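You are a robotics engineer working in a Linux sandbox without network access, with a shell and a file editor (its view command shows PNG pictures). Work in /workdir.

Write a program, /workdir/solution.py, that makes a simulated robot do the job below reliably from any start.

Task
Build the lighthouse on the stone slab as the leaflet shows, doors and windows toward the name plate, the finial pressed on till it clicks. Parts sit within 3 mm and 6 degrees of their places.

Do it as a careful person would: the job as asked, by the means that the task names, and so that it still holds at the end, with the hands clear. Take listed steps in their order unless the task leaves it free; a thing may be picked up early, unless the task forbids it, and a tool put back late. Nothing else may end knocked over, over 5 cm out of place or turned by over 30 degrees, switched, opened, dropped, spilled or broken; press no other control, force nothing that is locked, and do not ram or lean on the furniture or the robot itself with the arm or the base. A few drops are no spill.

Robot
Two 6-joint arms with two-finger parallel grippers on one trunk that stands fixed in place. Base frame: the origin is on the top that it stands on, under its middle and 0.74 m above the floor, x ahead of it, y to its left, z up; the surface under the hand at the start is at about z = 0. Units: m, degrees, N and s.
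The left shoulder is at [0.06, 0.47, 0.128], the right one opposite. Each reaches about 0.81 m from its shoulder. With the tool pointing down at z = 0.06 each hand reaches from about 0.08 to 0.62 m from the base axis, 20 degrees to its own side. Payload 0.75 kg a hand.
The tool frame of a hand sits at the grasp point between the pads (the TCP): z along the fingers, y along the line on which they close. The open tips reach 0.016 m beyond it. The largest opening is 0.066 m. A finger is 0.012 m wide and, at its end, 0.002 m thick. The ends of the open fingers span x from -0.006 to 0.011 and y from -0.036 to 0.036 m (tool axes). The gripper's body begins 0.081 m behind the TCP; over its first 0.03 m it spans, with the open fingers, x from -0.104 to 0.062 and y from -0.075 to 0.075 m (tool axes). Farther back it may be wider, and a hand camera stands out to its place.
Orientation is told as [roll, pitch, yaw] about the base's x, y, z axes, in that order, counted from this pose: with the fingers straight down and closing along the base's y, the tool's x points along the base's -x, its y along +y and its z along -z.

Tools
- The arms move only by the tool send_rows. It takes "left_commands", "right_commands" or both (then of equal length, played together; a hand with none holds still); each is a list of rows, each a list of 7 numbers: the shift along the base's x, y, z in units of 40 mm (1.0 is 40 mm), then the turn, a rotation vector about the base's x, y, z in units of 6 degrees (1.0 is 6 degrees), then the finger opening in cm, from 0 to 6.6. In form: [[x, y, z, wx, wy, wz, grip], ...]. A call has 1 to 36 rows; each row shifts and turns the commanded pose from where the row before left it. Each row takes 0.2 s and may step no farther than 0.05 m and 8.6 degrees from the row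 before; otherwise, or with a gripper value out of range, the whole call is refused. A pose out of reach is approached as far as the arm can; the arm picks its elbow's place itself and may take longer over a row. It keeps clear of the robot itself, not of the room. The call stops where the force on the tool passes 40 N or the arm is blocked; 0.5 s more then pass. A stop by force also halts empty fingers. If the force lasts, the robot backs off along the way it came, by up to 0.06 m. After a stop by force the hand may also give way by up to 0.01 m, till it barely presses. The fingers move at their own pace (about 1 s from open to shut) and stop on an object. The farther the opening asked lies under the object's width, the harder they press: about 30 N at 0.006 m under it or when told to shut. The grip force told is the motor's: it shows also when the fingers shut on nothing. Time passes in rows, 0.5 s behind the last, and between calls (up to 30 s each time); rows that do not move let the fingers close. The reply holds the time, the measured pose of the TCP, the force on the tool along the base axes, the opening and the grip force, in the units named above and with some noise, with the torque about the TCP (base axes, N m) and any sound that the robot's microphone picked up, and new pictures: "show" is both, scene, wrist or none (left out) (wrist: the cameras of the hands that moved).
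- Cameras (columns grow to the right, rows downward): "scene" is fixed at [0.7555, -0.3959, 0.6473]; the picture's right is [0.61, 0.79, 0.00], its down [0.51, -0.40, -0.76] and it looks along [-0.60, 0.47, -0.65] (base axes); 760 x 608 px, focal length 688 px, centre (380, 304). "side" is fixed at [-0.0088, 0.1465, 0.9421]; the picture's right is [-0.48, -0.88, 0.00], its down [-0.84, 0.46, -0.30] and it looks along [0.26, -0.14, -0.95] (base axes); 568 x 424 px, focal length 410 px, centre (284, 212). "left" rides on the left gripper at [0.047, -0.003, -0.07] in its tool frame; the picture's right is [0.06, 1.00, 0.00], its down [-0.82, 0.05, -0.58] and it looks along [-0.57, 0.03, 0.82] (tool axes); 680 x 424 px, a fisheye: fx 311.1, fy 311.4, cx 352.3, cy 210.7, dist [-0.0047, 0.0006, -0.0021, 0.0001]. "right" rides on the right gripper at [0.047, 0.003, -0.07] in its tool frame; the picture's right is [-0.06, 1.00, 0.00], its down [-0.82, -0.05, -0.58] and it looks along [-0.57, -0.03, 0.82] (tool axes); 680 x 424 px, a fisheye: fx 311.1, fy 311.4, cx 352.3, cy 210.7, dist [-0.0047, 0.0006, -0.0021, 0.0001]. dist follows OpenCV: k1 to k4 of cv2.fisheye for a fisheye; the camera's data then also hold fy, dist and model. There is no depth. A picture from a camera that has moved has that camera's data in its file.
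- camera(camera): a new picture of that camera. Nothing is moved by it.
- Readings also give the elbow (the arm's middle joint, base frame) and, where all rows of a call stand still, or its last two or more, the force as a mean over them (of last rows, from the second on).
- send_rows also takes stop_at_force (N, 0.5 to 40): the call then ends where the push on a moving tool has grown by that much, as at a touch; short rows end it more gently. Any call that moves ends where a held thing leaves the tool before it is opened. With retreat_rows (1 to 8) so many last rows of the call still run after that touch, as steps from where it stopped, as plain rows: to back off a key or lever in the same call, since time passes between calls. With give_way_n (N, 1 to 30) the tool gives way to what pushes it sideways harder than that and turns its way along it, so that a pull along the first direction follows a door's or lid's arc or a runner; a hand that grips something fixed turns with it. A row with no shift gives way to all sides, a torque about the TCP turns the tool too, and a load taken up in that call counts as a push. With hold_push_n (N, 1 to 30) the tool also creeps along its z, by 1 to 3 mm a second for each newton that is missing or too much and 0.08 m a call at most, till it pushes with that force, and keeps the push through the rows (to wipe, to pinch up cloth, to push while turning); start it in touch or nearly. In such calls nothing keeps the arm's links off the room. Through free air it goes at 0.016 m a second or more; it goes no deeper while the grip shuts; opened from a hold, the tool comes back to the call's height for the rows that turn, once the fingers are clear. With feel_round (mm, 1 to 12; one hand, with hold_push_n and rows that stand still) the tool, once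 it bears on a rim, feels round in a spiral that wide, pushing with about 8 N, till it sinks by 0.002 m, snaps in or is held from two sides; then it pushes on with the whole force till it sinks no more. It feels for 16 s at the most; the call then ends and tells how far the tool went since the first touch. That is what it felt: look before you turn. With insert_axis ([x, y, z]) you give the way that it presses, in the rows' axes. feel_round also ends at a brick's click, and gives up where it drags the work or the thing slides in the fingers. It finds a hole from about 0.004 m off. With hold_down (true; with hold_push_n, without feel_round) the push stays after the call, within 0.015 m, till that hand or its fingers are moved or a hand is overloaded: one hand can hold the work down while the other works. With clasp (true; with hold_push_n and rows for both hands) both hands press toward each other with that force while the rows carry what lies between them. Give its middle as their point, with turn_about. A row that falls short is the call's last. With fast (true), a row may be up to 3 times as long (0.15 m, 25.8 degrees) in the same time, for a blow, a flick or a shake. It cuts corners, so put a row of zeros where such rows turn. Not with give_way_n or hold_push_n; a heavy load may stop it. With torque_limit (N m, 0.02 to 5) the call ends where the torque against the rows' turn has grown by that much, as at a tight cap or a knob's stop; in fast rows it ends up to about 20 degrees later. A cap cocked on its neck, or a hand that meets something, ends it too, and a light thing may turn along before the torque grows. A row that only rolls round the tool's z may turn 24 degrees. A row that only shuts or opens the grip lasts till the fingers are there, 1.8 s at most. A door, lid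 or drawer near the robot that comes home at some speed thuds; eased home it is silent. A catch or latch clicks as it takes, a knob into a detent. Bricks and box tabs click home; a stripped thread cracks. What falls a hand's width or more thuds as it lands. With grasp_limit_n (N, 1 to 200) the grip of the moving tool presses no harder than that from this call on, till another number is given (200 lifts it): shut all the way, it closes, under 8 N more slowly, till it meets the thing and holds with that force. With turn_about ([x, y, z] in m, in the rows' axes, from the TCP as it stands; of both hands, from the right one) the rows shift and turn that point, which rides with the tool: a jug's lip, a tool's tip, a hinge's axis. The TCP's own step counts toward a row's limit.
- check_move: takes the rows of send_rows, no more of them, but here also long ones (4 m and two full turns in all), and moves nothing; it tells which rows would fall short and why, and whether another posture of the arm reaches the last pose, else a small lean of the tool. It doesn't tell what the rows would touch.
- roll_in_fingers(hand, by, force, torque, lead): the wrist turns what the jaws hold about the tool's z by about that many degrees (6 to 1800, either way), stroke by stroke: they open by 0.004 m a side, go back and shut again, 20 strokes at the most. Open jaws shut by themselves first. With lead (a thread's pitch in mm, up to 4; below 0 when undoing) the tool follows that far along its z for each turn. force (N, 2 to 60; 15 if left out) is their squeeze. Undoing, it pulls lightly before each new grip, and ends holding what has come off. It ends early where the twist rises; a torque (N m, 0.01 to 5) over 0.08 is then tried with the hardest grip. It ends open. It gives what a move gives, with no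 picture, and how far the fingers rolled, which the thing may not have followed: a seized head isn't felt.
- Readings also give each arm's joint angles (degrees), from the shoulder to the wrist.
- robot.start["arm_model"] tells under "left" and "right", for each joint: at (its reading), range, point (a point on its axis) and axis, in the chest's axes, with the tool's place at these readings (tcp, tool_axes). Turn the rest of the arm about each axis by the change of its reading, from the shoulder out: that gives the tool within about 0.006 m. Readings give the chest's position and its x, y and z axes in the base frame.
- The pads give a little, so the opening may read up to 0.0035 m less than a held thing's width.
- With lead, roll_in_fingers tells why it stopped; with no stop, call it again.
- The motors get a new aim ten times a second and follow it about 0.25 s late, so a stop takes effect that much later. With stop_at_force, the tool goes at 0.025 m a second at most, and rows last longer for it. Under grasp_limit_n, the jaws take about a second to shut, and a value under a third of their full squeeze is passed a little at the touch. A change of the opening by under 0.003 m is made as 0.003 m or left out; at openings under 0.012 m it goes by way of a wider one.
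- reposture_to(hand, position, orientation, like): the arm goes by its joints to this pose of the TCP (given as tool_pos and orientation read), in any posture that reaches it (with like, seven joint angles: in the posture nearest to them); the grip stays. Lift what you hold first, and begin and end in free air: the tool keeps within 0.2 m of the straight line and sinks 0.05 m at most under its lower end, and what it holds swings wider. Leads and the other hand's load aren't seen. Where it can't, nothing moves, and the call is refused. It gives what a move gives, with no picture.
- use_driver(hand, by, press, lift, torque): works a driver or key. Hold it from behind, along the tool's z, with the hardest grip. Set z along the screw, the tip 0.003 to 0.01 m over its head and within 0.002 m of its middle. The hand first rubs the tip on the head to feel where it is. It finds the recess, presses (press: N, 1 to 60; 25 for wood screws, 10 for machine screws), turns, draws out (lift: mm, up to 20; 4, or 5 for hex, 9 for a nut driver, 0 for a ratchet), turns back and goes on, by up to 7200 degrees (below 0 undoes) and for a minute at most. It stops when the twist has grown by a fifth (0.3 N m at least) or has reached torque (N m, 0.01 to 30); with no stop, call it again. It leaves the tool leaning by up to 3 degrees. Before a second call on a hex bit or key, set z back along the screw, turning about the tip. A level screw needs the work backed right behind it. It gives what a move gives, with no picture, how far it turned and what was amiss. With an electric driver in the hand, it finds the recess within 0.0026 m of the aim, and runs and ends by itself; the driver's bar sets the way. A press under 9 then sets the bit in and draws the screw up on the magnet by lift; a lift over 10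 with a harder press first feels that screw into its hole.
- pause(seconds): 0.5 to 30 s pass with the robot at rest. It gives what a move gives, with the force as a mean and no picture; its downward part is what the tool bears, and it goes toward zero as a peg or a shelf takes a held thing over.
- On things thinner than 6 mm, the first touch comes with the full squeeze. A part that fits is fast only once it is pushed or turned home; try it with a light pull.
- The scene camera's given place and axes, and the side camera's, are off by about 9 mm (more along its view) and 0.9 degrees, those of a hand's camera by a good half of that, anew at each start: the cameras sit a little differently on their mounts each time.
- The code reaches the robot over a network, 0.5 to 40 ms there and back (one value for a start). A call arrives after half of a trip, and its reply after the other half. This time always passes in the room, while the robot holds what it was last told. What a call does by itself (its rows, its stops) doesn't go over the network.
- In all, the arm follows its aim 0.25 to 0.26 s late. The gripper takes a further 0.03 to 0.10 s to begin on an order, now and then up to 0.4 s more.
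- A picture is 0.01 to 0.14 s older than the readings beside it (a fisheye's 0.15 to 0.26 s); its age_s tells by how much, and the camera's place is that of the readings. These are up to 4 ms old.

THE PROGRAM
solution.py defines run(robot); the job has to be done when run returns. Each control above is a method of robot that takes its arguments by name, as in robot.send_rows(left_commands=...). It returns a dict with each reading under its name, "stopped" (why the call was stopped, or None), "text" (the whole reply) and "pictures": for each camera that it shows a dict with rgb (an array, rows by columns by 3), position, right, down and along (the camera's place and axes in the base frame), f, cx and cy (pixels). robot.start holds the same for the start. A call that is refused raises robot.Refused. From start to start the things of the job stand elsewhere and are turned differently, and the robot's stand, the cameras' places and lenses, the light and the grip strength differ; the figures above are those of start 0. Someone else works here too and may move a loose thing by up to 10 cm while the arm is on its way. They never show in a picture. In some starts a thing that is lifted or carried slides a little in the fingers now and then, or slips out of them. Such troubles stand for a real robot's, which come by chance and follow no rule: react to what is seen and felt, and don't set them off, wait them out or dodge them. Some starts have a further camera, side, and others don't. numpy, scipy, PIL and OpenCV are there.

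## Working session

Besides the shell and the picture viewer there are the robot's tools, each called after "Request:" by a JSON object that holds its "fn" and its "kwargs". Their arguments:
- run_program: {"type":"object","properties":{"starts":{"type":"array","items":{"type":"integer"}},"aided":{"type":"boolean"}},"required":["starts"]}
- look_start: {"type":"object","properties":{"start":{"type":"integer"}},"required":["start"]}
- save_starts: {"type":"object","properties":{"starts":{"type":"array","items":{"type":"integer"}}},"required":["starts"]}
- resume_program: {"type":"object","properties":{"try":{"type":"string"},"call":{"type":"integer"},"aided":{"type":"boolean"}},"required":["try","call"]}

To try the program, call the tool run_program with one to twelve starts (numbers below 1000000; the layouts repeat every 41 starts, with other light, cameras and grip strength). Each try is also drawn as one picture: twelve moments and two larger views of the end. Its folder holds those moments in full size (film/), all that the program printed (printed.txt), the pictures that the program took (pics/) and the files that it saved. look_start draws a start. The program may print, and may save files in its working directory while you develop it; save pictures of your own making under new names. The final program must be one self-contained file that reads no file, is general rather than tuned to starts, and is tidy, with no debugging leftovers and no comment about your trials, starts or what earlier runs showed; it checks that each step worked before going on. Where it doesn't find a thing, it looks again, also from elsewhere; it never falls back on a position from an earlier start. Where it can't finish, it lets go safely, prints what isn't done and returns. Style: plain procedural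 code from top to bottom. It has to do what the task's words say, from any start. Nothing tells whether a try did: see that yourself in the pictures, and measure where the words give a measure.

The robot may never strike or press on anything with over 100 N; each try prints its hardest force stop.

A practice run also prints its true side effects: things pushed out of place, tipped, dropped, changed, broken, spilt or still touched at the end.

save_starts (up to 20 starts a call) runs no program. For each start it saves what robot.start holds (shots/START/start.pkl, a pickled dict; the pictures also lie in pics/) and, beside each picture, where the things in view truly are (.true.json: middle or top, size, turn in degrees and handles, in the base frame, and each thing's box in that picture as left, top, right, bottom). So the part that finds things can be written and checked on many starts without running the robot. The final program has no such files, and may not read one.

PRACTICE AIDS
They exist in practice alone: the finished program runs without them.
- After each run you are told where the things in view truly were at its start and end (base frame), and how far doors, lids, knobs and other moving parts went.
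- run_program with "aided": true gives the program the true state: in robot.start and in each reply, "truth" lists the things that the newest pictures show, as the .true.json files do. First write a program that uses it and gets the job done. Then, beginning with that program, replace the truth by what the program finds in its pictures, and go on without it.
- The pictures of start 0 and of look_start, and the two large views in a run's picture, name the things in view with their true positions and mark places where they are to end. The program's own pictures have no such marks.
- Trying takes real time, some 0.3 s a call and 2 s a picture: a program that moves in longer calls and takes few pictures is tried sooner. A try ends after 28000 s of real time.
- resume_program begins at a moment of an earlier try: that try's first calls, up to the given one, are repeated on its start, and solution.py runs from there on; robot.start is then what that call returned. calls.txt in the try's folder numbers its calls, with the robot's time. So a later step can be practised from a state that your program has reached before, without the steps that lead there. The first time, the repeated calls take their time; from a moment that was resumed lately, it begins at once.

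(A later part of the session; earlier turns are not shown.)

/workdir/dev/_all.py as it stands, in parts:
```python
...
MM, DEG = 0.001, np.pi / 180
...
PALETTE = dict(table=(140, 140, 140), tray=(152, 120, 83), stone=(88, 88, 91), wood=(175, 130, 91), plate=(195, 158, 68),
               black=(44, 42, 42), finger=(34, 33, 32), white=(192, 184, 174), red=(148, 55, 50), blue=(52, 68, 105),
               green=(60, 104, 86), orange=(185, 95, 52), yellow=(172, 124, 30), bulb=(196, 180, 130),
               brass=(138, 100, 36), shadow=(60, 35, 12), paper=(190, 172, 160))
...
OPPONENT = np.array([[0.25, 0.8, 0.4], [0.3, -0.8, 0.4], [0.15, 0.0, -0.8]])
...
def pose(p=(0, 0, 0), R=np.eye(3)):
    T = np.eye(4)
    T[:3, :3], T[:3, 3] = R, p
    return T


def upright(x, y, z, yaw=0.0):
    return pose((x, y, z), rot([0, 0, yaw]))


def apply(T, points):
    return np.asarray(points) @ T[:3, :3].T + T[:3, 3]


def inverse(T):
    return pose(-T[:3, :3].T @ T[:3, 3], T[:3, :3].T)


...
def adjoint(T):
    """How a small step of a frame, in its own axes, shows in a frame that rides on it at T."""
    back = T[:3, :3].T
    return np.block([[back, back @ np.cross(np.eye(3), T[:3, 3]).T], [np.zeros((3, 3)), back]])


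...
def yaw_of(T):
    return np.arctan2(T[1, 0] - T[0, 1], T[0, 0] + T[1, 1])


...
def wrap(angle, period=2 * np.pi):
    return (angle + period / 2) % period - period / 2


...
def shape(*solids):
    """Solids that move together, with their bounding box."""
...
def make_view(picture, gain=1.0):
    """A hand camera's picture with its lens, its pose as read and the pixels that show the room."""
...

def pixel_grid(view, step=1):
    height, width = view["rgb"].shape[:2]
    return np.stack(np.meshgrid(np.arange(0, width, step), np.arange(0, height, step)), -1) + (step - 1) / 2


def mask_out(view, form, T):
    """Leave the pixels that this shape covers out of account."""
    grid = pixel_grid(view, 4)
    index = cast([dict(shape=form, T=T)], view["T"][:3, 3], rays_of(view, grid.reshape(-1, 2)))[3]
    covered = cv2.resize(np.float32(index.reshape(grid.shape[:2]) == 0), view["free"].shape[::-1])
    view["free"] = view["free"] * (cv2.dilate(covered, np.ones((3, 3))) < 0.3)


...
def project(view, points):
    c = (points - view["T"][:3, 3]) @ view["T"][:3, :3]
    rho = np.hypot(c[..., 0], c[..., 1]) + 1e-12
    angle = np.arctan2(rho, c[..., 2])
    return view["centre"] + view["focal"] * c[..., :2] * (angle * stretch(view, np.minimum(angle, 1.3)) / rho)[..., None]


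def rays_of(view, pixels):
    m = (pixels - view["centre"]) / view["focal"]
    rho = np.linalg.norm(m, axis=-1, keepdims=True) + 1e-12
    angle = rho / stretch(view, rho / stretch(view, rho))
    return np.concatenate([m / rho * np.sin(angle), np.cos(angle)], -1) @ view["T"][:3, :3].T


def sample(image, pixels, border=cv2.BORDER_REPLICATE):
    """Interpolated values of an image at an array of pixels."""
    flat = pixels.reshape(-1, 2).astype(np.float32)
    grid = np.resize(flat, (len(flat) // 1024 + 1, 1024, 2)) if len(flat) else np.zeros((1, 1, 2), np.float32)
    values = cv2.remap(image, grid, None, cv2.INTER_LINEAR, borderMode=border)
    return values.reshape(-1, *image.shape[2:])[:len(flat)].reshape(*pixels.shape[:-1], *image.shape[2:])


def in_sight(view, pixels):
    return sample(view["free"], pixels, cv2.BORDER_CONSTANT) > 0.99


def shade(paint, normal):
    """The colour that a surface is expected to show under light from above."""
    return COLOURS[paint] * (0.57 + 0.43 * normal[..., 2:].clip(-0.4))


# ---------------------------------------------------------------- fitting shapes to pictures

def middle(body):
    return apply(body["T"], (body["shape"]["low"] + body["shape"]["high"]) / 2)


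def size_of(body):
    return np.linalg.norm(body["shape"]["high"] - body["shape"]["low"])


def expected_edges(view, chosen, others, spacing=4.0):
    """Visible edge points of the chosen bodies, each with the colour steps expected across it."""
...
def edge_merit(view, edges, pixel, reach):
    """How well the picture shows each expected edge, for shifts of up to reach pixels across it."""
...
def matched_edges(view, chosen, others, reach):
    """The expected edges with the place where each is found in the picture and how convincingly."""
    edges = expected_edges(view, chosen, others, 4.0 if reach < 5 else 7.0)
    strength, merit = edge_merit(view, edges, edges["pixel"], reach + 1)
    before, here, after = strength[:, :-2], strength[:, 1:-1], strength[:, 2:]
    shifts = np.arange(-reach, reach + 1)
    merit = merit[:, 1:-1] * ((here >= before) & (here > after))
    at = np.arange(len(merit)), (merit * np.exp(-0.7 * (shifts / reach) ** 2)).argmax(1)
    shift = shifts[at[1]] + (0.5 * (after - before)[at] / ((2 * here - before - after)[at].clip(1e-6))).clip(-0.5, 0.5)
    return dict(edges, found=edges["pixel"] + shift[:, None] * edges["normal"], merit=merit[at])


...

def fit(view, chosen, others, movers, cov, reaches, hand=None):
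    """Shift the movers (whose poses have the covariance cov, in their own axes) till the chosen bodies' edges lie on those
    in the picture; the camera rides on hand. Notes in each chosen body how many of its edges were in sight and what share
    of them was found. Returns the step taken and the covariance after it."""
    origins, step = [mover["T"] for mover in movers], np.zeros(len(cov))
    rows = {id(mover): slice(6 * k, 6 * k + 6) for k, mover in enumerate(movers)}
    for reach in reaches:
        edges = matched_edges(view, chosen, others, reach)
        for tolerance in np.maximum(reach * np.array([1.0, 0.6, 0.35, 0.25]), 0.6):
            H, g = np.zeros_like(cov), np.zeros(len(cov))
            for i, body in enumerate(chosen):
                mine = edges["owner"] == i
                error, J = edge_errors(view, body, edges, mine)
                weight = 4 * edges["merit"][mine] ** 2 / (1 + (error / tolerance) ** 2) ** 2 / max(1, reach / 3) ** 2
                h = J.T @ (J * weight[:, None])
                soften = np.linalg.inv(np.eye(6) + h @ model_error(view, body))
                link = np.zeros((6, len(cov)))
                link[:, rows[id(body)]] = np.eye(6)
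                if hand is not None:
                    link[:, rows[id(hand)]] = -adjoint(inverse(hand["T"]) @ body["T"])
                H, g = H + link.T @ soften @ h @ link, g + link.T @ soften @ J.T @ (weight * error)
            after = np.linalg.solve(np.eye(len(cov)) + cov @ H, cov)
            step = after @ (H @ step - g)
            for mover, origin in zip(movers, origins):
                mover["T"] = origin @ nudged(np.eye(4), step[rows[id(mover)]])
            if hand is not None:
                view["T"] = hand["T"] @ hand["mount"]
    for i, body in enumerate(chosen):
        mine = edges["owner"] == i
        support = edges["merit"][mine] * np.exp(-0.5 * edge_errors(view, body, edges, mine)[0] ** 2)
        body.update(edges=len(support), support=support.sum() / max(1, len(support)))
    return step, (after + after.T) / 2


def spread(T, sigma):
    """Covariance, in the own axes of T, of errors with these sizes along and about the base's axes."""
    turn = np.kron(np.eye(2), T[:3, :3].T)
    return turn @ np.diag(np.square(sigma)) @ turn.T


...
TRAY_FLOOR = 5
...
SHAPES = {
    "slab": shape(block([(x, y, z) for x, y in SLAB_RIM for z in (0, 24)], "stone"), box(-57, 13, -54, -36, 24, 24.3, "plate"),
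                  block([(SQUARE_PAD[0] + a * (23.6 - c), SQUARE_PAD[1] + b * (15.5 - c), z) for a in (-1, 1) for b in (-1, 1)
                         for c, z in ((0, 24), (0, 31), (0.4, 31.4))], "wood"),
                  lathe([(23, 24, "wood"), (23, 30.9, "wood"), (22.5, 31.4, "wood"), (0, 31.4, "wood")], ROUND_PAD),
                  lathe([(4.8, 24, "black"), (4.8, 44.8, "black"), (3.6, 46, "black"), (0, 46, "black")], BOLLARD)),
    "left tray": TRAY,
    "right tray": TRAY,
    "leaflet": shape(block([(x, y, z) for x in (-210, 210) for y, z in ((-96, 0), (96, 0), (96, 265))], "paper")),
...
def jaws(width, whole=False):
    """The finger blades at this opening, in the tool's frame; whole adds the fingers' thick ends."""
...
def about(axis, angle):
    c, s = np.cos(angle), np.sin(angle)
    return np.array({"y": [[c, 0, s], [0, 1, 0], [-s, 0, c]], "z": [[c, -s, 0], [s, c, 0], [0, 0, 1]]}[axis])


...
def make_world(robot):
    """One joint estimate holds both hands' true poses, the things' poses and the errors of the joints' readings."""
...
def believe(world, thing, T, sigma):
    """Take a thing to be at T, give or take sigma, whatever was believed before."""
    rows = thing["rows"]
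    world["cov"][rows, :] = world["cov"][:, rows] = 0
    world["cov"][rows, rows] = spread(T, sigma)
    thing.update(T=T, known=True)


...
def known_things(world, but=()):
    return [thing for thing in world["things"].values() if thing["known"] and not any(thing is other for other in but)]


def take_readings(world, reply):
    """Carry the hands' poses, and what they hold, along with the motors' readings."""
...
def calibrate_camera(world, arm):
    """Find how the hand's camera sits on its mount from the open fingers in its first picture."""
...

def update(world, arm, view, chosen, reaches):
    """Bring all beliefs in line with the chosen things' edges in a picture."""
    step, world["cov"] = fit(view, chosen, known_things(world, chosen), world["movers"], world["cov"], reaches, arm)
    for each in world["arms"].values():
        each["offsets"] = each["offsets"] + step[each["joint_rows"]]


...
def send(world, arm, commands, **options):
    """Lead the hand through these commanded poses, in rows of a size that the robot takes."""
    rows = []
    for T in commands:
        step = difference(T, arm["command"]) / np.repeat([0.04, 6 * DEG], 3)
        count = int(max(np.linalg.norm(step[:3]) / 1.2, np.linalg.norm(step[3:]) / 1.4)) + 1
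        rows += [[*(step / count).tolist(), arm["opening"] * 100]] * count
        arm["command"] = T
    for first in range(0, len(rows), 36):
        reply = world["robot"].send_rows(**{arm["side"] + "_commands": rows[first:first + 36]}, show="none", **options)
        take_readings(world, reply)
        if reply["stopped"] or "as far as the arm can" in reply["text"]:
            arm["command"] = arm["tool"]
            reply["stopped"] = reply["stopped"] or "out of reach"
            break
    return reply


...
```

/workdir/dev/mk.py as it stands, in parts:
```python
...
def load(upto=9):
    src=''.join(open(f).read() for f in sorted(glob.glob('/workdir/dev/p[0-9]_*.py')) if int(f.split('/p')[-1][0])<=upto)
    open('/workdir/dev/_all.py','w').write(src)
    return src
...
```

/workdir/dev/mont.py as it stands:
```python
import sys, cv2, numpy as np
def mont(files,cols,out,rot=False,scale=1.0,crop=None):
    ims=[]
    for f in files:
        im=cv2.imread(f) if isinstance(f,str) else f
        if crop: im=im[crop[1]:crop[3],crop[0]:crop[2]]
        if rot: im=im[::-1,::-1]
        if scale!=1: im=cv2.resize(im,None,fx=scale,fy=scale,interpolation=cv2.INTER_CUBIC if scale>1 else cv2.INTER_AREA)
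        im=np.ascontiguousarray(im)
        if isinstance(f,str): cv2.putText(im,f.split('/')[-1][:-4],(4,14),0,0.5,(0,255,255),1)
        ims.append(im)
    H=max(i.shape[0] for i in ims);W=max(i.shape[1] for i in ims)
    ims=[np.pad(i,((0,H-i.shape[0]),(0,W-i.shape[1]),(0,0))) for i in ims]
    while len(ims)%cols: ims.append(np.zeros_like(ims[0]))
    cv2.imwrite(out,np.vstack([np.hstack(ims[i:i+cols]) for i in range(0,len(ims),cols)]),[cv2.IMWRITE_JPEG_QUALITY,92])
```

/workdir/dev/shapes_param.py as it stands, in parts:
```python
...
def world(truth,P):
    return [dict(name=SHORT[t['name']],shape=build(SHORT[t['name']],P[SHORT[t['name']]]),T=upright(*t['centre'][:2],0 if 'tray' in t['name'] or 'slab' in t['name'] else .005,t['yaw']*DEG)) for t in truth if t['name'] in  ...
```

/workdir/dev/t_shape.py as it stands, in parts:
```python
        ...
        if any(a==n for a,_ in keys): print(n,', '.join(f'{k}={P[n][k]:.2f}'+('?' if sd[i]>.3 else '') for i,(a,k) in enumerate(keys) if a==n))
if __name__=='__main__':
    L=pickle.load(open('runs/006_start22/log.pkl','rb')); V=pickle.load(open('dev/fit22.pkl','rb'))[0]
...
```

Request:
{"fn": "run_program", "kwargs": {"starts": [0,4,7,17,18,34,39,22], "aided": true}}

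```text
start 0: the program ran to its end; ended at 97 s after 37 calls; force stops 0; side effects: none; picture: runs/012_start0/film.png
truly, at the start (base frame, m): stone slab middle [0.347, 0.07, 0.023], turned -82.0 degrees; door drum middle [0.351, 0.348, 0.027], turned -88.0 degrees; wide red drum middle [0.249, 0.25, 0.027], turned -88.0 degrees; window drum middle [0.246, 0.344, 0.027], turned -88.0 degrees; narrow red drum middle [0.354, 0.253, 0.027], turned -88.0 degrees; black gallery middle [0.38, -0.119, 0.017], turned -86.0 degrees; yellow lamp middle [0.338, -0.202, 0.019], turned 28.0 degrees; clear lantern middle [0.39, -0.236, 0.023], turned -86.0 degrees; green dome middle [0.313, -0.121, 0.022], turned -86.0 degrees; white cottage middle [0.251, -0.135, 0.021], turned -86.0 degrees; red roof middle [0.257, -0.23, 0.021], turned -86.0 degrees; orange life ring middle [0.326, -0.24, 0.01], turned -86.0 degrees; brass finial middle [0.32, -0.052, 0.007], turned -103.0 degrees; lantern tray middle [0.322, -0.181, 0.008], turned -86.0 degrees; tower tray middle [0.303, 0.296, 0.008], turned -88.0 degrees; lighthouse leaflet middle [0.607, 0.051, 0.133], turned -79.0 degrees
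truly, at the end (base frame, m): stone slab middle [0.347, 0.07, 0.023], turned -82.0 degrees; door drum middle [0.351, 0.348, 0.027], turned -88.0 degrees; wide red drum middle [0.249, 0.25, 0.027], turned -88.0 degrees; window drum middle [0.246, 0.344, 0.027], turned -88.0 degrees; narrow red drum middle [0.354, 0.253, 0.027], turned -88.0 degrees; black gallery middle [0.38, -0.119, 0.017], turned -86.0 degrees; yellow lamp middle [0.338, -0.202, 0.019], turned 28.0 degrees; clear lantern middle [0.39, -0.236, 0.023], turned -86.0 degrees; green dome middle [0.313, -0.121, 0.022], turned -86.0 degrees; white cottage middle [0.251, -0.135, 0.021], turned -86.0 degrees; red roof middle [0.257, -0.23, 0.021], turned -86.0 degrees; orange life ring middle [0.326, -0.24, 0.01], turned -86.0 degrees; brass finial middle [0.32, -0.052, 0.007], turned -103.0 degrees; lantern tray middle [0.322, -0.181, 0.008], turned -86.0 degrees; lighthouse leaflet middle [0.607, 0.051, 0.133], turned -79.0 degrees; tower tray middle [0.303, 0.296, 0.008], turned -88.0 degrees

start 4: the program ran to its end; ended at 96 s after 37 calls; force stops 0; side effects: none; picture: runs/012_start4/film.png
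truly, at the start (base frame, m): stone slab middle [0.311, 0.053, 0.023], turned 83.0 degrees; door drum middle [0.375, 0.361, 0.027], turned -90.0 degrees; wide red drum middle [0.271, 0.265, 0.027], turned -90.0 degrees; window drum middle [0.27, 0.36, 0.027], turned -90.0 degrees; narrow red drum middle [0.376, 0.266, 0.027], turned -90.0 degrees; black gallery middle [0.394, -0.111, 0.017], turned -90.0 degrees; yellow lamp middle [0.354, -0.173, 0.019], turned -128.0 degrees; clear lantern middle [0.397, -0.229, 0.023], turned -90.0 degrees; green dome middle [0.327, -0.109, 0.022], turned -90.0 degrees; white cottage middle [0.256, -0.139, 0.021], turned -179.0 degrees; red roof middle [0.264, -0.214, 0.021], turned -90.0 degrees; orange life ring middle [0.332, -0.229, 0.01], turned -90.0 degrees; brass finial middle [0.245, -0.08, 0.012], turned 159.0 degrees; tower tray middle [0.326, 0.31, 0.008], turned -90.0 degrees; lantern tray middle [0.332, -0.169, 0.008], turned -90.0 degrees; lighthouse leaflet middle [0.586, 0.096, 0.133], turned -86.0 degrees
truly, at the end (base frame, m): stone slab middle [0.311, 0.053, 0.023], turned 83.0 degrees; door drum middle [0.375, 0.361, 0.027], turned -90.0 degrees; wide red drum middle [0.271, 0.265, 0.027], turned -90.0 degrees; window drum middle [0.27, 0.36, 0.027], turned -90.0 degrees; narrow red drum middle [0.376, 0.266, 0.027], turned -90.0 degrees; black gallery middle [0.394, -0.111, 0.017], turned -90.0 degrees; yellow lamp middle [0.354, -0.173, 0.019], turned -128.0 degrees; clear lantern middle [0.397, -0.229, 0.023], turned -90.0 degrees; green dome middle [0.327, -0.109, 0.022], turned -90.0 degrees; white cottage middle [0.256, -0.139, 0.021], turned -179.0 degrees; red roof middle [0.264, -0.214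, 0.021], turned -90.0 degrees; orange life ring middle [0.332, -0.229, 0.01], turned -90.0 degrees; brass finial middle [0.245, -0.08, 0.012], turned 159.0 degrees; lantern tray middle [0.332, -0.169, 0.008], turned -90.0 degrees; tower tray middle [0.326, 0.31, 0.008], turned -90.0 degrees; lighthouse leaflet middle [0.586, 0.096, 0.133], turned -86.0 degrees

start 7: the program ran to its end; ended at 98 s after 37 calls; force stops 0; side effects: none; picture: runs/012_start7/film.png
truly, at the start (base frame, m): stone slab middle [0.354, 0.066, 0.023], turned -87.0 degrees; door drum middle [0.36, 0.345, 0.027], turned -98.0 degrees; wide red drum middle [0.243, 0.266, 0.027], turned -98.0 degrees; window drum middle [0.256, 0.36, 0.027], turned -98.0 degrees; narrow red drum middle [0.347, 0.251, 0.027], turned -98.0 degrees; black gallery middle [0.392, -0.112, 0.017], turned -90.0 degrees; yellow lamp middle [0.4, -0.175, 0.019], turned -90.0 degrees; clear lantern middle [0.395, -0.23, 0.023], turned -90.0 degrees; green dome middle [0.325, -0.11, 0.022], turned -90.0 degrees; white cottage middle [0.262, -0.12, 0.021], turned -90.0 degrees; red roof middle [0.262, -0.215, 0.021], turned -90.0 degrees; orange life ring middle [0.33, -0.23, 0.01], turned -90.0 degrees; brass finial middle [0.33, -0.057, 0.007], turned -38.0 degrees; lantern tray middle [0.33, -0.17, 0.008], turned -90.0 degrees; tower tray middle [0.304, 0.303, 0.008], turned -98.0 degrees; lighthouse leaflet middle [0.596, 0.072, 0.133], turned -87.0 degrees
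truly, at the end (base frame, m): stone slab middle [0.354, 0.066, 0.023], turned -87.0 degrees; door drum middle [0.36, 0.345, 0.027], turned -98.0 degrees; wide red drum middle [0.243, 0.266, 0.027], turned -98.0 degrees; window drum middle [0.256, 0.36, 0.027], turned -98.0 degrees; narrow red drum middle [0.347, 0.251, 0.027], turned -98.0 degrees; black gallery middle [0.392, -0.112, 0.017], turned -90.0 degrees; yellow lamp middle [0.4, -0.175, 0.019], turned -90.0 degrees; clear lantern middle [0.395, -0.23, 0.023], turned -90.0 degrees; green dome middle [0.325, -0.11, 0.022], turned -90.0 degrees; white cottage middle [0.262, -0.12, 0.021], turned -90.0 degrees; red roof middle [0.262, -0.215, 0.021], turned -90.0 degrees; orange life ring middle [0.33, -0.23, 0.01], turned -90.0 degrees; brass finial middle [0.33, -0.057, 0.007], turned -38.0 degrees; lantern tray middle [0.33, -0.17, 0.008], turned -90.0 degrees; lighthouse leaflet middle [0.596, 0.072, 0.133], turned -87.0 degrees; tower tray middle [0.304, 0.303, 0.008], turned -98.0 degrees

start 17: the program ran to its end; ended at 98 s after 37 calls; force stops 0; side effects: none; picture: runs/012_start17/film.png
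truly, at the start (base frame, m): stone slab middle [0.351, 0.066, 0.023], turned -93.0 degrees; door drum middle [0.365, 0.349, 0.027], turned -98.0 degrees; wide red drum middle [0.248, 0.27, 0.027], turned -98.0 degrees; window drum middle [0.261, 0.364, 0.027], turned -98.0 degrees; narrow red drum middle [0.352, 0.255, 0.027], turned -98.0 degrees; black gallery middle [0.392, -0.112, 0.017], turned -90.0 degrees; yellow lamp middle [0.329, -0.055, 0.014], turned 22.0 degrees; clear lantern middle [0.395, -0.23, 0.023], turned -90.0 degrees; green dome middle [0.325, -0.11, 0.022], turned -90.0 degrees; white cottage middle [0.253, -0.111, 0.021], turned -118.0 degrees; red roof middle [0.262, -0.215, 0.021], turned -90.0 degrees; orange life ring middle [0.33, -0.23, 0.01], turned -90.0 degrees; brass finial middle [0.324, -0.184, 0.012], turned -120.0 degrees; lantern tray middle [0.33, -0.17, 0.008], turned -90.0 degrees; tower tray middle [0.309, 0.307, 0.008], turned -98.0 degrees; lighthouse leaflet middle [0.588, 0.05, 0.133], turned -83.0 degrees
truly, at the end (base frame, m): stone slab middle [0.351, 0.066, 0.023], turned -93.0 degrees; door drum middle [0.365, 0.349, 0.027], turned -98.0 degrees; wide red drum middle [0.248, 0.27, 0.027], turned -98.0 degrees; window drum middle [0.261, 0.364, 0.027], turned -98.0 degrees; narrow red drum middle [0.352, 0.255, 0.027], turned -98.0 degrees; black gallery middle [0.392, -0.112, 0.017], turned -90.0 degrees; yellow lamp middle [0.329, -0.055, 0.014], turned 22.0 degrees; clear lantern middle [0.395, -0.23, 0.023], turned -90.0 degrees; green dome middle [0.325, -0.11, 0.022], turned -90.0 degrees; white cottage middle [0.253, -0.111, 0.021], turned -118.0 degrees; red roof middle [0.262, -0.215, 0.021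], turned -90.0 degrees; orange life ring middle [0.33, -0.23, 0.01], turned -90.0 degrees; brass finial middle [0.324, -0.184, 0.012], turned -120.0 degrees; lantern tray middle [0.33, -0.17, 0.008], turned -90.0 degrees; lighthouse leaflet middle [0.588, 0.05, 0.133], turned -83.0 degrees; tower tray middle [0.309, 0.307, 0.008], turned -98.0 degrees

start 18: the program ran to its end; ended at 94 s after 36 calls; force stops 0; side effects: none; picture: runs/012_start18/film.png
truly, at the start (base frame, m): stone slab middle [0.336, 0.055, 0.023], turned -86.0 degrees; door drum middle [0.384, 0.329, 0.027], turned -92.0 degrees; wide red drum middle [0.276, 0.237, 0.027], turned -92.0 degrees; window drum middle [0.279, 0.332, 0.027], turned -92.0 degrees; narrow red drum middle [0.381, 0.234, 0.027], turned -92.0 degrees; black gallery middle [0.39, -0.109, 0.017], turned -60.0 degrees; yellow lamp middle [0.373, -0.184, 0.019], turned 77.0 degrees; clear lantern middle [0.383, -0.237, 0.023], turned -92.0 degrees; green dome middle [0.318, -0.115, 0.022], turned -92.0 degrees; white cottage middle [0.255, -0.122, 0.021], turned -92.0 degrees; red roof middle [0.25, -0.217, 0.021], turned -92.0 degrees; orange life ring middle [0.318, -0.235, 0.01], turned -92.0 degrees; brass finial middle [0.311, -0.171, 0.012], turned -38.0 degrees; lantern tray middle [0.32, -0.175, 0.008], turned -92.0 degrees; tower tray middle [0.332, 0.28, 0.008], turned -92.0 degrees; lighthouse leaflet middle [0.594, 0.1, 0.133], turned -98.0 degrees
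truly, at the end (base frame, m): stone slab middle [0.336, 0.055, 0.023], turned -86.0 degrees; door drum middle [0.384, 0.329, 0.027], turned -92.0 degrees; wide red drum middle [0.276, 0.237, 0.027], turned -92.0 degrees; window drum middle [0.279, 0.332, 0.027], turned -92.0 degrees; narrow red drum middle [0.381, 0.234, 0.027], turned -92.0 degrees; black gallery middle [0.39, -0.109, 0.017], turned -60.0 degrees; yellow lamp middle [0.373, -0.184, 0.019], turned 77.0 degrees; clear lantern middle [0.383, -0.237, 0.023], turned -92.0 degrees; green dome middle [0.318, -0.115, 0.022], turned -92.0 degrees; white cottage middle [0.255, -0.122, 0.021], turned -92.0 degrees; red roof middle [0.25, -0.217, 0.021], turned -92.0 degrees; orange life ring middle [0.318, -0.235, 0.01], turned -92.0 degrees; brass finial middle [0.311, -0.171, 0.012], turned -38.0 degrees; lantern tray middle [0.32, -0.175, 0.008], turned -92.0 degrees; tower tray middle [0.332, 0.28, 0.008], turned -92.0 degrees; lighthouse leaflet middle [0.594, 0.1, 0.133], turned -98.0 degrees

start 34: the program ran to its end; ended at 99 s after 38 calls; force stops 0; side effects: none; picture: runs/012_start34/film.png
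truly, at the start (base frame, m): stone slab middle [0.287, 0.074, 0.023], turned -93.0 degrees; door drum middle [0.321, 0.369, 0.027], turned -86.0 degrees; wide red drum middle [0.223, 0.266, 0.027], turned -86.0 degrees; window drum middle [0.216, 0.361, 0.027], turned -86.0 degrees; narrow red drum middle [0.328, 0.274, 0.027], turned -86.0 degrees; black gallery middle [0.331, -0.118, 0.017], turned -88.0 degrees; yellow lamp middle [0.238, -0.056, 0.014], turned -18.0 degrees; clear lantern middle [0.338, -0.236, 0.023], turned -88.0 degrees; green dome middle [0.264, -0.118, 0.022], turned -88.0 degrees; white cottage middle [0.201, -0.13, 0.021], turned -88.0 degrees; red roof middle [0.204, -0.225, 0.021], turned -88.0 degrees; orange life ring middle [0.273, -0.238, 0.01], turned -88.0 degrees; brass finial middle [0.276, -0.178, 0.016], turned -88.0 degrees; lantern tray middle [0.271, -0.178, 0.008], turned -88.0 degrees; lighthouse leaflet middle [0.513, 0.043, 0.133], turned -91.0 degrees; tower tray middle [0.274, 0.315, 0.008], turned -86.0 degrees
truly, at the end (base frame, m): stone slab middle [0.287, 0.074, 0.023], turned -93.0 degrees; door drum middle [0.321, 0.369, 0.027], turned -86.0 degrees; wide red drum middle [0.223, 0.266, 0.027], turned -86.0 degrees; window drum middle [0.216, 0.361, 0.027], turned -86.0 degrees; narrow red drum middle [0.328, 0.274, 0.027], turned -86.0 degrees; black gallery middle [0.331, -0.118, 0.017], turned -88.0 degrees; yellow lamp middle [0.238, -0.056, 0.014], turned -18.0 degrees; clear lantern middle [0.338, -0.236, 0.023], turned -88.0 degrees; green dome middle [0.264, -0.118, 0.022], turned -88.0 degrees; white cottage middle [0.201, -0.13, 0.021], turned -88.0 degrees; red roof middle [0.204, -0.225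, 0.021], turned -88.0 degrees; orange life ring middle [0.273, -0.238, 0.01], turned -88.0 degrees; brass finial middle [0.276, -0.178, 0.016], turned -88.0 degrees; lantern tray middle [0.271, -0.178, 0.008], turned -88.0 degrees; lighthouse leaflet middle [0.513, 0.043, 0.133], turned -91.0 degrees; tower tray middle [0.274, 0.315, 0.008], turned -86.0 degrees

start 39: the program ran to its end; ended at 94 s after 36 calls; force stops 0; side effects: none; picture: runs/012_start39/film.png
truly, at the start (base frame, m): stone slab middle [0.321, 0.068, 0.023], turned -85.0 degrees; door drum middle [0.377, 0.37, 0.027], turned -87.0 degrees; wide red drum middle [0.277, 0.27, 0.027], turned -87.0 degrees; window drum middle [0.272, 0.364, 0.027], turned -87.0 degrees; narrow red drum middle [0.382, 0.275, 0.027], turned -87.0 degrees; black gallery middle [0.392, -0.112, 0.017], turned -90.0 degrees; yellow lamp middle [0.311, -0.056, 0.014], turned -3.0 degrees; clear lantern middle [0.395, -0.23, 0.023], turned -90.0 degrees; green dome middle [0.325, -0.11, 0.022], turned -90.0 degrees; white cottage middle [0.262, -0.12, 0.021], turned -90.0 degrees; red roof middle [0.262, -0.215, 0.021], turned -90.0 degrees; orange life ring middle [0.33, -0.23, 0.01], turned -90.0 degrees; brass finial middle [0.358, -0.053, 0.007], turned 81.0 degrees; lantern tray middle [0.33, -0.17, 0.008], turned -90.0 degrees; tower tray middle [0.33, 0.318, 0.008], turned -87.0 degrees; lighthouse leaflet middle [0.567, 0.132, 0.133], turned -90.0 degrees
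truly, at the end (base frame, m): stone slab middle [0.321, 0.068, 0.023], turned -85.0 degrees; door drum middle [0.377, 0.37, 0.027], turned -87.0 degrees; wide red drum middle [0.277, 0.27, 0.027], turned -87.0 degrees; window drum middle [0.272, 0.364, 0.027], turned -87.0 degrees; narrow red drum middle [0.382, 0.275, 0.027], turned -87.0 degrees; black gallery middle [0.392, -0.112, 0.017], turned -90.0 degrees; yellow lamp middle [0.311, -0.056, 0.014], turned -3.0 degrees; clear lantern middle [0.395, -0.23, 0.023], turned -90.0 degrees; green dome middle [0.325, -0.11, 0.022], turned -90.0 degrees; white cottage middle [0.262, -0.12, 0.021], turned -90.0 degrees; red roof middle [0.262, -0.215, 0.021], turned -90.0 degrees; orange life ring middle [0.33, -0.23, 0.01], turned -90.0 degrees; brass finial middle [0.358, -0.053, 0.007], turned 81.0 degrees; lantern tray middle [0.33, -0.17, 0.008], turned -90.0 degrees; tower tray middle [0.33, 0.318, 0.008], turned -87.0 degrees; lighthouse leaflet middle [0.567, 0.132, 0.133], turned -90.0 degrees

start 22: the program ran to its end; ended at 93 s after 35 calls; force stops 0; side effects: none; picture: runs/012_start22/film.png
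truly, at the start (base frame, m): stone slab middle [0.329, 0.064, 0.023], turned -82.0 degrees; door drum middle [0.364, 0.354, 0.027], turned -91.0 degrees; wide red drum middle [0.258, 0.26, 0.027], turned -91.0 degrees; window drum middle [0.259, 0.355, 0.027], turned -91.0 degrees; narrow red drum middle [0.363, 0.259, 0.027], turned -91.0 degrees; black gallery middle [0.392, -0.112, 0.017], turned -90.0 degrees; yellow lamp middle [0.373, -0.18, 0.019], turned 83.0 degrees; clear lantern middle [0.395, -0.23, 0.023], turned -90.0 degrees; green dome middle [0.325, -0.11, 0.022], turned -90.0 degrees; white cottage middle [0.262, -0.12, 0.021], turned -90.0 degrees; red roof middle [0.262, -0.215, 0.021], turned -90.0 degrees; orange life ring middle [0.33, -0.23, 0.01], turned -90.0 degrees; brass finial middle [0.335, -0.17, 0.016], turned -90.0 degrees; lantern tray middle [0.33, -0.17, 0.008], turned -90.0 degrees; tower tray middle [0.313, 0.304, 0.008], turned -91.0 degrees; lighthouse leaflet middle [0.591, 0.069, 0.133], turned -86.0 degrees
truly, at the end (base frame, m): stone slab middle [0.329, 0.064, 0.023], turned -82.0 degrees; door drum middle [0.364, 0.354, 0.027], turned -91.0 degrees; wide red drum middle [0.258, 0.26, 0.027], turned -91.0 degrees; window drum middle [0.259, 0.355, 0.027], turned -91.0 degrees; narrow red drum middle [0.363, 0.259, 0.027], turned -91.0 degrees; black gallery middle [0.392, -0.112, 0.017], turned -90.0 degrees; yellow lamp middle [0.373, -0.18, 0.019], turned 83.0 degrees; clear lantern middle [0.395, -0.23, 0.023], turned -90.0 degrees; green dome middle [0.325, -0.11, 0.022], turned -90.0 degrees; white cottage middle [0.262, -0.12, 0.021], turned -90.0 degrees; red roof middle [0.262, -0.215, 0.021], turned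 -90.0 degrees; orange life ring middle [0.33, -0.23, 0.01], turned -90.0 degrees; brass finial middle [0.335, -0.17, 0.016], turned -90.0 degrees; lantern tray middle [0.33, -0.17, 0.008], turned -90.0 degrees; lighthouse leaflet middle [0.591, 0.069, 0.133], turned -86.0 degrees; tower tray middle [0.313, 0.304, 0.008], turned -91.0 degrees
```

```bash
cd /workdir; export OMP_NUM_THREADS=1; python3 - <<'E'
s=open('dev/p2_vision.py').read()
s=s.replace('''def pixel_grid(''','''def shrunk(view, factor):
    """The same view with larger pixels."""
    if factor == 1:
        return view
    levels = view.setdefault("levels", {})
    if factor not in levels:
        levels[factor] = {key: cv2.resize(view[key], None, fx=1 / factor, fy=1 / factor, interpolation=cv2.INTER_AREA)
                          for key in ("opponent", "free")}
    return dict(view, **levels[factor], focal=view["focal"] / factor, centre=(view["centre"] + 0.5) / factor - 0.5)


def pixel_grid(''')
open('dev/p2_vision.py','w').write(s)
s=open('dev/p3_fit.py').read()
s=s.replace('''    edges = expected_edges(view, chosen, others, 4.0 if reach < 5 else 7.0)
''','''    factor = max(1, reach // 4)
    view, reach = shrunk(view, factor), reach // factor
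    edges = expected_edges(view, chosen, others, 4.0 if reach < 5 else 7.0)
''')
s=s.replace('''found=edges["pixel"] + shift[:, None] * edges["normal"], merit''','''found=(edges["pixel"] + shift[:, None] * edges["normal"] + 0.5) * factor - 0.5, merit''')
s=s.replace('''def fit(view, chosen, others, movers, cov, reaches, hand=None):''','''def fit(view, chosen, others, movers, cov, reaches, hand=None, matches=None):''')
s=s.replace('''    for reach in reaches:
        edges = matched_edges(view, chosen, others, reach)
''','''    for reach in reaches:
        edges, matches = matches or matched_edges(view, chosen, others, reach), None
''')
s=s.replace('''body.update(edges=len(support), support=support.sum() / max(1, len(support)))''','''body.update(edges=len(support), support=support.sum() / max(1, len(support)), matches=edges)''')
s=s.replace('''                mine = edges["owner"] == i
                error, J''','''                mine = edges["owner"] == i
                if not mine.any():
                    continue
                error, J''')
open('dev/p3_fit.py','w').write(s)
s=open('dev/p6_world.py').read()
s=s.replace('def update(world, arm, view, chosen, reaches):','def update(world, arm, view, chosen, reaches, matches=None):').replace('reaches, arm)','reaches, arm, matches)')
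open('dev/p6_world.py','w').write(s)
E
cat > dev/viz.py <<'E'
import sys; sys.path.insert(0,'/workdir/dev'); import mk; mk.load()
from _all import *
import pickle, glob
from mont import mont
np.set_printoptions(precision=1,suppress=True,linewidth=200)
SC=np.array([1e3]*3+[1/DEG]*3)
NAMES={'stone slab':'slab','black gallery':'gallery','yellow lamp':'lamp','clear lantern':'lantern','green dome':'dome','white cottage':'cottage','red roof':'roof','orange life ring':'life ring','brass finial':'finial','lighthouse leaflet':'leaflet'}
def tname(t): return ('left tray' if t['centre'][1]>0 else 'right tray') if 'tray' in t['name'] else NAMES.get(t['name'],t['name'])
def events(run):
    f=open(f'/workdir/runs/{run}/events.pkl','rb')
    while True:
        try: yield pickle.load(f)
        except (EOFError,pickle.UnpicklingError): return
def roi_of(view,body,m=12,size=None):
    f=body['shape'];c=np.array([(x,y,z) for x in(f['low'][0],f['high'][0]) for y in(f['low'][1],f['high'][1]) for z in(f['low'][2],f['high'][2])])
    u=project(view,apply(body['T'],c));H,W=view['rgb'].shape[:2]
    c=(u.min(0)+u.max(0))/2; s=size or (u.max(0)-u.min(0)).max()/2+m; s=min(s,H/2-1)
    c=np.clip(c,s,(W-s,H-s))
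    return int(c[0]-s),int(c[1]-s),int(c[0]+s),int(c[1]+s)
def overlay(view,chosen,others=[],roi=None,k=1,flip=True,size=None,text=None):
    H,W=view['rgb'].shape[:2]; x0,y0,x1,y1=roi or (0,0,W,H)
    if size: k=size/(x1-x0)
    im=cv2.resize(view['rgb'][y0:y1,x0:x1,::-1].clip(0,255).astype(np.uint8),None,fx=k,fy=k,interpolation=cv2.INTER_CUBIC)
    if chosen:
        e=matched_edges(view,chosen,others,2)
        for u,f,m in zip(e['pixel'],e['found'],e['merit']):
            q=((u-(x0,y0)+.5)*k-.5).round().astype(int)
            good=m>0.2 and np.linalg.norm(u-f)<1
            cv2.circle(im,tuple(q.tolist()),1 if k>1.5 else 0,(0,255,0) if good else (255,0,255),-1)
    im=np.ascontiguousarray(im[::-1,::-1]) if flip else im
    if text: cv2.putText(im,text,(3,13),0,0.45,(0,255,255),1)
    return im
E
cat > dev/p8_search.py <<'E'


# ---------------------------------------------------------------- finding things

def tones(rgb):
    """Brightness and two measures of hue, on a log scale."""
    logs = np.log(np.asarray(rgb, np.float32) + 10)
    return logs.mean(-1), logs[..., 0] - logs[..., 1], logs[..., 2] - logs[..., 1]


def paint_map(view, paint):
    """For each pixel, how well it passes for this paint in light or shade."""
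    if paint not in view:
        (light, red, blue), (full, red0, blue0) = tones(cv2.GaussianBlur(view["rgb"], (0, 0), 0.7)), tones(PALETTE[paint])
        low, high = BRIGHTNESS.get(paint, (-0.7, 0.3))
        hue = np.hypot(red - red0, blue - blue0) / (0.05 + 0.22 * np.hypot(red0, blue0))
        view[paint] = np.exp(-0.5 * hue ** 2 - 0.5 * ((light - full - (light - full).clip(low, high)) / 0.08) ** 2).astype(np.float32)
    return view[paint]


def balance_colours(arm, view):
    """Set the camera's gains so that the grey table comes out as in the palette."""
    pixels = view["rgb"][(view["free"] > 0) & (rays_of(view, pixel_grid(view))[..., 2] < -0.75)]
    grey = np.median(pixels[np.hypot(*tones(pixels)[1:]) < 0.25], axis=0)
    for _ in range(4):
        grey = np.median(pixels[np.abs(np.log((pixels + 1) / grey)).max(1) < 0.2], axis=0)
    gain = PALETTE["table"] / grey
    arm["gain"] = arm["gain"] * gain
    view.update(rgb=np.float32(view["rgb"] * gain), opponent=np.float32(view["rgb"] * gain @ OPPONENT))


def ground_under(world, xy, but):
    """Height of the table, tray or slab under a spot."""
    for name, height in (("left tray", TRAY_FLOOR * MM), ("right tray", TRAY_FLOOR * MM), ("slab", 24 * MM)):
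        base = world["things"][name]
        if base["known"] and but["name"] in PARTS and (np.abs(apply(inverse(base["T"]), [*xy, 0])[:2]) < base["shape"]["high"][:2]).all():
            return height
    return 0.0


def blobs(world, view, thing, count):
    """Spots of the table, not taken by other things, where a patch of the thing's colour and size shows."""
    cell, size = 2.5 * MM, thing["shape"]["high"] - thing["shape"]["low"]
    xy = np.stack(np.meshgrid(np.arange(0.05, 0.75, cell), np.arange(-0.6, 0.6, cell), indexing="ij"), -1)
    pixels = project(view, np.dstack([xy, np.full(xy.shape[:2], min(size[2] / 2, 0.02) + 3 * MM)]))
    seen = sample(paint_map(view, KEY_PAINT[thing["name"]]), pixels) * in_sight(view, pixels)
    sigma = min(size[:2]) / cell / 3
    score = cv2.GaussianBlur(seen, (0, 0), sigma) - 0.7 * cv2.GaussianBlur(seen, (0, 0), 2 * sigma)
    peaks = (score == cv2.dilate(score, np.ones((int(2 * sigma) + 3,) * 2))) & (score > 0.02)
    spots = xy[peaks][np.argsort(-score[peaks])]
    return [spot for spot in spots[:30] if not taken(world, spot, thing)][:count]


def taken(world, xy, thing):
    """Whether a spot lies within the outline of another known thing, other than one that this thing can stand on."""
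    for other in known_things(world, [thing]):
        if other["name"] in PARTS or other["name"] == "leaflet" or thing["name"] not in PARTS:
            local = apply(inverse(other["T"]), [*xy, middle(other)[2]])
            if other["T"][2, 3] < 0.035 and ((local > 0.8 * other["shape"]["low"]) & (local < 0.8 * other["shape"]["high"])).all():
                return True
    return False


def attitudes(thing):
    """The ways in which a thing may stand or lie on level ground, as poses over the origin."""
    name, high = thing["name"], thing["shape"]["high"]
    turns = {"slab": 360, "leaflet": 360, "left tray": 180, "right tray": 180, "cottage": 180, "roof": 180}.get(name, 1)
    ways = [upright(0, 0, 0, yaw * DEG) for yaw in range(0, turns, 15)]
    if name == "finial":
        ways += [upright(0, 0, 0, yaw * DEG) @ pose((-high[2] / 2, 0, high[0]), about("y", 90 * DEG)) for yaw in range(0, 360, 20)]
    return ways


def near_pose(view, body, others, radius):
    """The shift over the table, up to radius, that best puts a body's edges on those in a coarse picture, and its merit."""
    pixel = np.linalg.norm(middle(body) - view["T"][:3, 3]) / view["focal"][0]
    factor = int(np.clip(size_of(body) / pixel / 45, 1, 8))
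    coarse = shrunk(view, factor)
    edges = expected_edges(coarse, [body], others, 5.0)
    if len(edges["local"]) < 8:
        return 0, body["T"]
    steps = np.arange(-radius, radius, 2.5 * factor * pixel)
    shifts = np.stack(np.meshgrid(steps - steps.mean(), steps - steps.mean(), [0]), -1).reshape(-1, 3)
    merit = edge_merit(coarse, edges, project(coarse, apply(body["T"], edges["local"]) + shifts[:, None]), 1)[1]
    merit = merit.max(-1).sum(-1) / (len(edges["local"]) + 8)
    return merit.max(), pose(shifts[merit.argmax()]) @ body["T"]


def resting(T, sideways):
    """How uncertain the pose of a thing that rests on level ground is."""
    return [sideways, sideways, 0.3 * MM, *[0.2 * DEG if T[2, 2] > 0.9 else 3 * DEG] * 2, 15 * DEG]


def best_match(world, arm, view, thing):
    """The most convincing sight of a thing anywhere on the table in this picture, as a body of its own."""
    others, guesses, best = known_things(world, [thing]), [], dict(support=0, edges=0)
    for spot in blobs(world, view, thing, 4):
        ground = pose((*spot, ground_under(world, spot, thing)))
        guesses += [near_pose(view, dict(thing, T=ground @ way), others, 0.25 * size_of(thing)) for way in attitudes(thing)]
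    for _, T in sorted(guesses, key=lambda guess: -guess[0])[:4]:
        body, lever = dict(thing, T=T, rest=T), adjoint(inverse(arm["T"]) @ T)
        cov = spread(T, resting(T, 20 * MM)) + lever @ world["cov"][arm["rows"], arm["rows"]] @ lever.T
        across = size_of(body) / np.linalg.norm(middle(body) - view["T"][:3, 3]) * view["focal"][0]
        fit(view, [body], others, [body], cov, [reach for reach in (24, 16, 12, 8, 4) if reach < across / 8] + [3, 2, 2])
        if body["support"] * body["edges"] / (body["edges"] + 15) > best["support"] * best["edges"] / (best["edges"] + 15):
            best = body
    return best


def adopt(world, arm, view, thing, match):
    """Take a match for the thing: a new place for it or, if it is known already, a correction of the hand's pose."""
    if not thing["known"]:
        turn = about("z", yaw_of(match["T"] @ inverse(match["rest"])))
        believe(world, thing, pose((*match["T"][:2, 3], match["rest"][2, 3]), turn @ match["rest"][:3, :3]), resting(match["rest"], 0.1))
    update(world, arm, view, [thing], (100, 3, 2), match["matches"])
E
cat >> dev/p4_models.py <<'E'


PARTS = list(SHAPES)[4:]
KEY_PAINT = dict(zip(SHAPES, ("stone", "tray", "tray", "paper", "white", "red", "orange", "white", "red", "white", "red", "black",
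                              "yellow", "brass", "green", "brass")))
BRIGHTNESS = dict(stone=(-0.35, 0.15), black=(-0.6, 0.25), white=(-0.25, 0.4), paper=(-0.4, 0.3), brass=(-0.9, 0.6))
E
cat > dev/t_boot.py <<'E'
from viz import *
import time
class Fake: pass
def replay(run):
    E=list(events(run)); robot=Fake(); robot.start=E[0][2]; world=make_world(robot); truth={}
    for k,kw,r in E: truth.update({tname(t):t for t in r.get('truth',[])})
    for a in world['arms'].values(): calibrate_camera(world,a)
    for k,kw,r in E[1:]:
        if k=='send_rows': take_readings(world,r)
        if k=='camera':
            a=world['arms'][kw['camera']]; v=make_view(r['pictures'][kw['camera']],a['gain']); v['T']=a['T']@a['mount']; mask_out(v,jaws(a['width'],True),a['T'])
            yield world,a,v,truth
def err(th,truth):
    t=truth[th['name']]; return np.r_[(middle(th)-t['centre'])*1e3,wrap(yaw_of(th['T'])-t['yaw']*DEG,np.pi)/DEG]
if __name__=='__main__':
  ims=[]
  for run in sys.argv[1:]:
    for i,(w,a,v,truth) in enumerate(replay(run)):
        if i>=2: break
        balance_colours(a,v); out=f'{run} {a["side"]} gain {(a["gain"]*100).round()}'
        for n in('slab',a['side']+' tray','leaflet'):
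            th=w['things'][n]; t0=time.time(); m=best_match(w,a,v,th); out+=f' | {n} {m["support"]:.2f}/{m["edges"]} {time.time()-t0:.1f}s'
            if m['support']>.12: adopt(w,a,v,th,m); out+=f' >{th["support"]:.2f} {err(th,truth)}'
        print(out); ims.append(overlay(v,known_things(w),text=run))
  mont(ims[:6],2,'v/a.jpg')
E
python3 dev/t_boot.py 011_start12 012_start{0,4,7,17,18,22,34,39}
```

```text
011_start12 left gain [83. 87. 95.] | slab 0.68/367 2.9s >0.68 [-1.5 -0.6 -0.   0.2] | left tray 0.46/210 0.9s >0.46 [-1.9  2.4 -0.5  0.1] | leaflet 0.05/128 0.5s
011_start12 right gain [101. 104. 111.] | slab 0.66/413 2.7s >0.66 [0.2 4.3 0.  0.7] | right tray 0.44/203 0.5s >0.44 [-0.8 -0.3 -0.5 -0. ] | leaflet 0.24/67 0.3s >0.26 [-223.5   34.9   -0.5   -0.7]
012_start0 left gain [104. 110. 116.] | slab 0.58/395 2.7s >0.57 [ 2.8 -5.5  0.  -2. ] | left tray 0.58/284 0.8s >0.55 [ 7.4  0.7 -0.5 -2.4] | leaflet 0.09/48 0.4s
012_start0 right gain [ 95.  99. 107.] | slab 0.69/286 3.7s >0.68 [ 2.   2.5  0.1 -1.3] | right tray 0.51/304 0.8s >0.50 [-7.   3.1 -0.5 -2.3] | leaflet 0.08/120 0.4s
012_start4 left gain [109. 109. 118.] | slab 0.63/343 3.1s >0.62 [ 1.3 -5.8  0.  -0.7] | left tray 0.58/286 0.7s >0.57 [ 3.4 -3.2 -0.5  0. ] | leaflet 0.11/96 0.5s
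012_start4 right gain [ 94.  95. 102.] | slab 0.62/350 3.2s >0.62 [ 3.2 -3.4  0.1 -0.1] | right tray 0.49/328 0.6s >0.48 [ 3.  -4.2 -0.5  0.1] | leaflet 0.08/89 0.5s
012_start7 left gain [119. 116. 122.] | slab 0.62/380 3.1s >0.62 [ -6.  -16.5   0.   -1.6] | left tray 0.53/290 0.8s >0.50 [-6.  -9.8 -0.5 -1.2] | leaflet 0.12/81 0.4s >0.12 [ 123.6 -132.2   -0.5  -88. ]
012_start7 right gain [104. 104. 112.] | slab 0.66/334 2.8s >0.65 [ 1.6 -0.9  0.1  0.7] | right tray 0.52/316 0.7s >0.52 [ 3.4 -2.7 -0.5  0.7] | leaflet 0.07/96 0.5s
012_start17 left gain [119. 120. 124.] | slab 0.59/389 3.5s >0.59 [-4.4 -6.5  0.  -2. ] | left tray 0.57/274 1.1s >0.57 [ 1.6 -0.  -0.5 -2.2] | leaflet 0.12/72 0.5s
012_start17 right gain [110. 114. 121.] | slab 0.67/330 3.2s >0.67 [5.6 1.5 0.1 0.8] | right tray 0.50/332 0.9s >0.50 [ 5.7  0.  -0.5  0.4] | leaflet 0.07/83 0.4s
012_start18 left gain [123. 132. 149.] | slab 0.60/366 2.9s >0.58 [ 6.9 -8.7  0.   1.4] | left tray 0.50/295 0.9s >0.47 [-1.5 -5.5 -0.5  1.6] | leaflet 0.37/25 0.6s >0.38 [-376.9  171.    -0.5  -63.9]
012_start18 right gain [ 95.  99. 109.] | slab 0.66/284 3.3s >0.66 [-1.5 -4.2  0.1  0.6] | right tray 0.49/327 0.9s >0.49 [-1.8 -5.3 -0.5 -0.3] | leaflet 0.05/86 0.4s
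012_start22 left gain [102. 106. 113.] | slab 0.59/390 2.8s >0.59 [ 6.1 -5.7  0.   0.2] | left tray 0.59/253 0.6s >0.58 [ 2.3 -0.3 -0.5  0.6] | leaflet 0.10/53 0.4s
012_start22 right gain [104. 108. 115.] | slab 0.67/267 3.1s >0.66 [2.1 6.4 0.1 0.2] | right tray 0.53/312 0.7s >0.53 [ 0.1  4.4 -0.5 -0.1] | leaflet 0.10/68 0.4s
012_start34 left gain [110. 118. 133.] | slab 0.63/356 2.4s >0.57 [-7.2 -9.4 -0.  -1.7] | left tray 0.53/261 0.8s >0.52 [-2.8 -7.4 -0.5 -1.5] | leaflet 0.29/38 0.4s >0.30 [185.3  48.4  -0.5  -2.1]
012_start34 right gain [100. 104. 115.] | slab 0.60/277 3.3s >0.60 [-2.1 -5.6  0.1 -0. ] | right tray 0.58/47 0.6s >0.58 [ 305.8 -473.6   -0.5   -2.1] | leaflet 0.17/80 0.4s >0.12 [190.9  19.8  -0.5  -0.7]
012_start39 left gain [ 97.  99. 107.] | slab 0.57/416 3.3s >0.58 [5.3 2.1 0.  0.2] | left tray 0.60/301 0.8s >0.57 [ 3.6  5.5 -0.5  0. ] | leaflet 0.05/60 0.4s
012_start39 right gain [100. 101. 109.] | slab 0.64/230 3.1s >0.64 [-0.9  2.4  0.1 -0.6] | right tray 0.50/287 0.8s >0.50 [-4.7  0.3 -0.5 -0.9] | leaflet 0.03/85 0.4s
```

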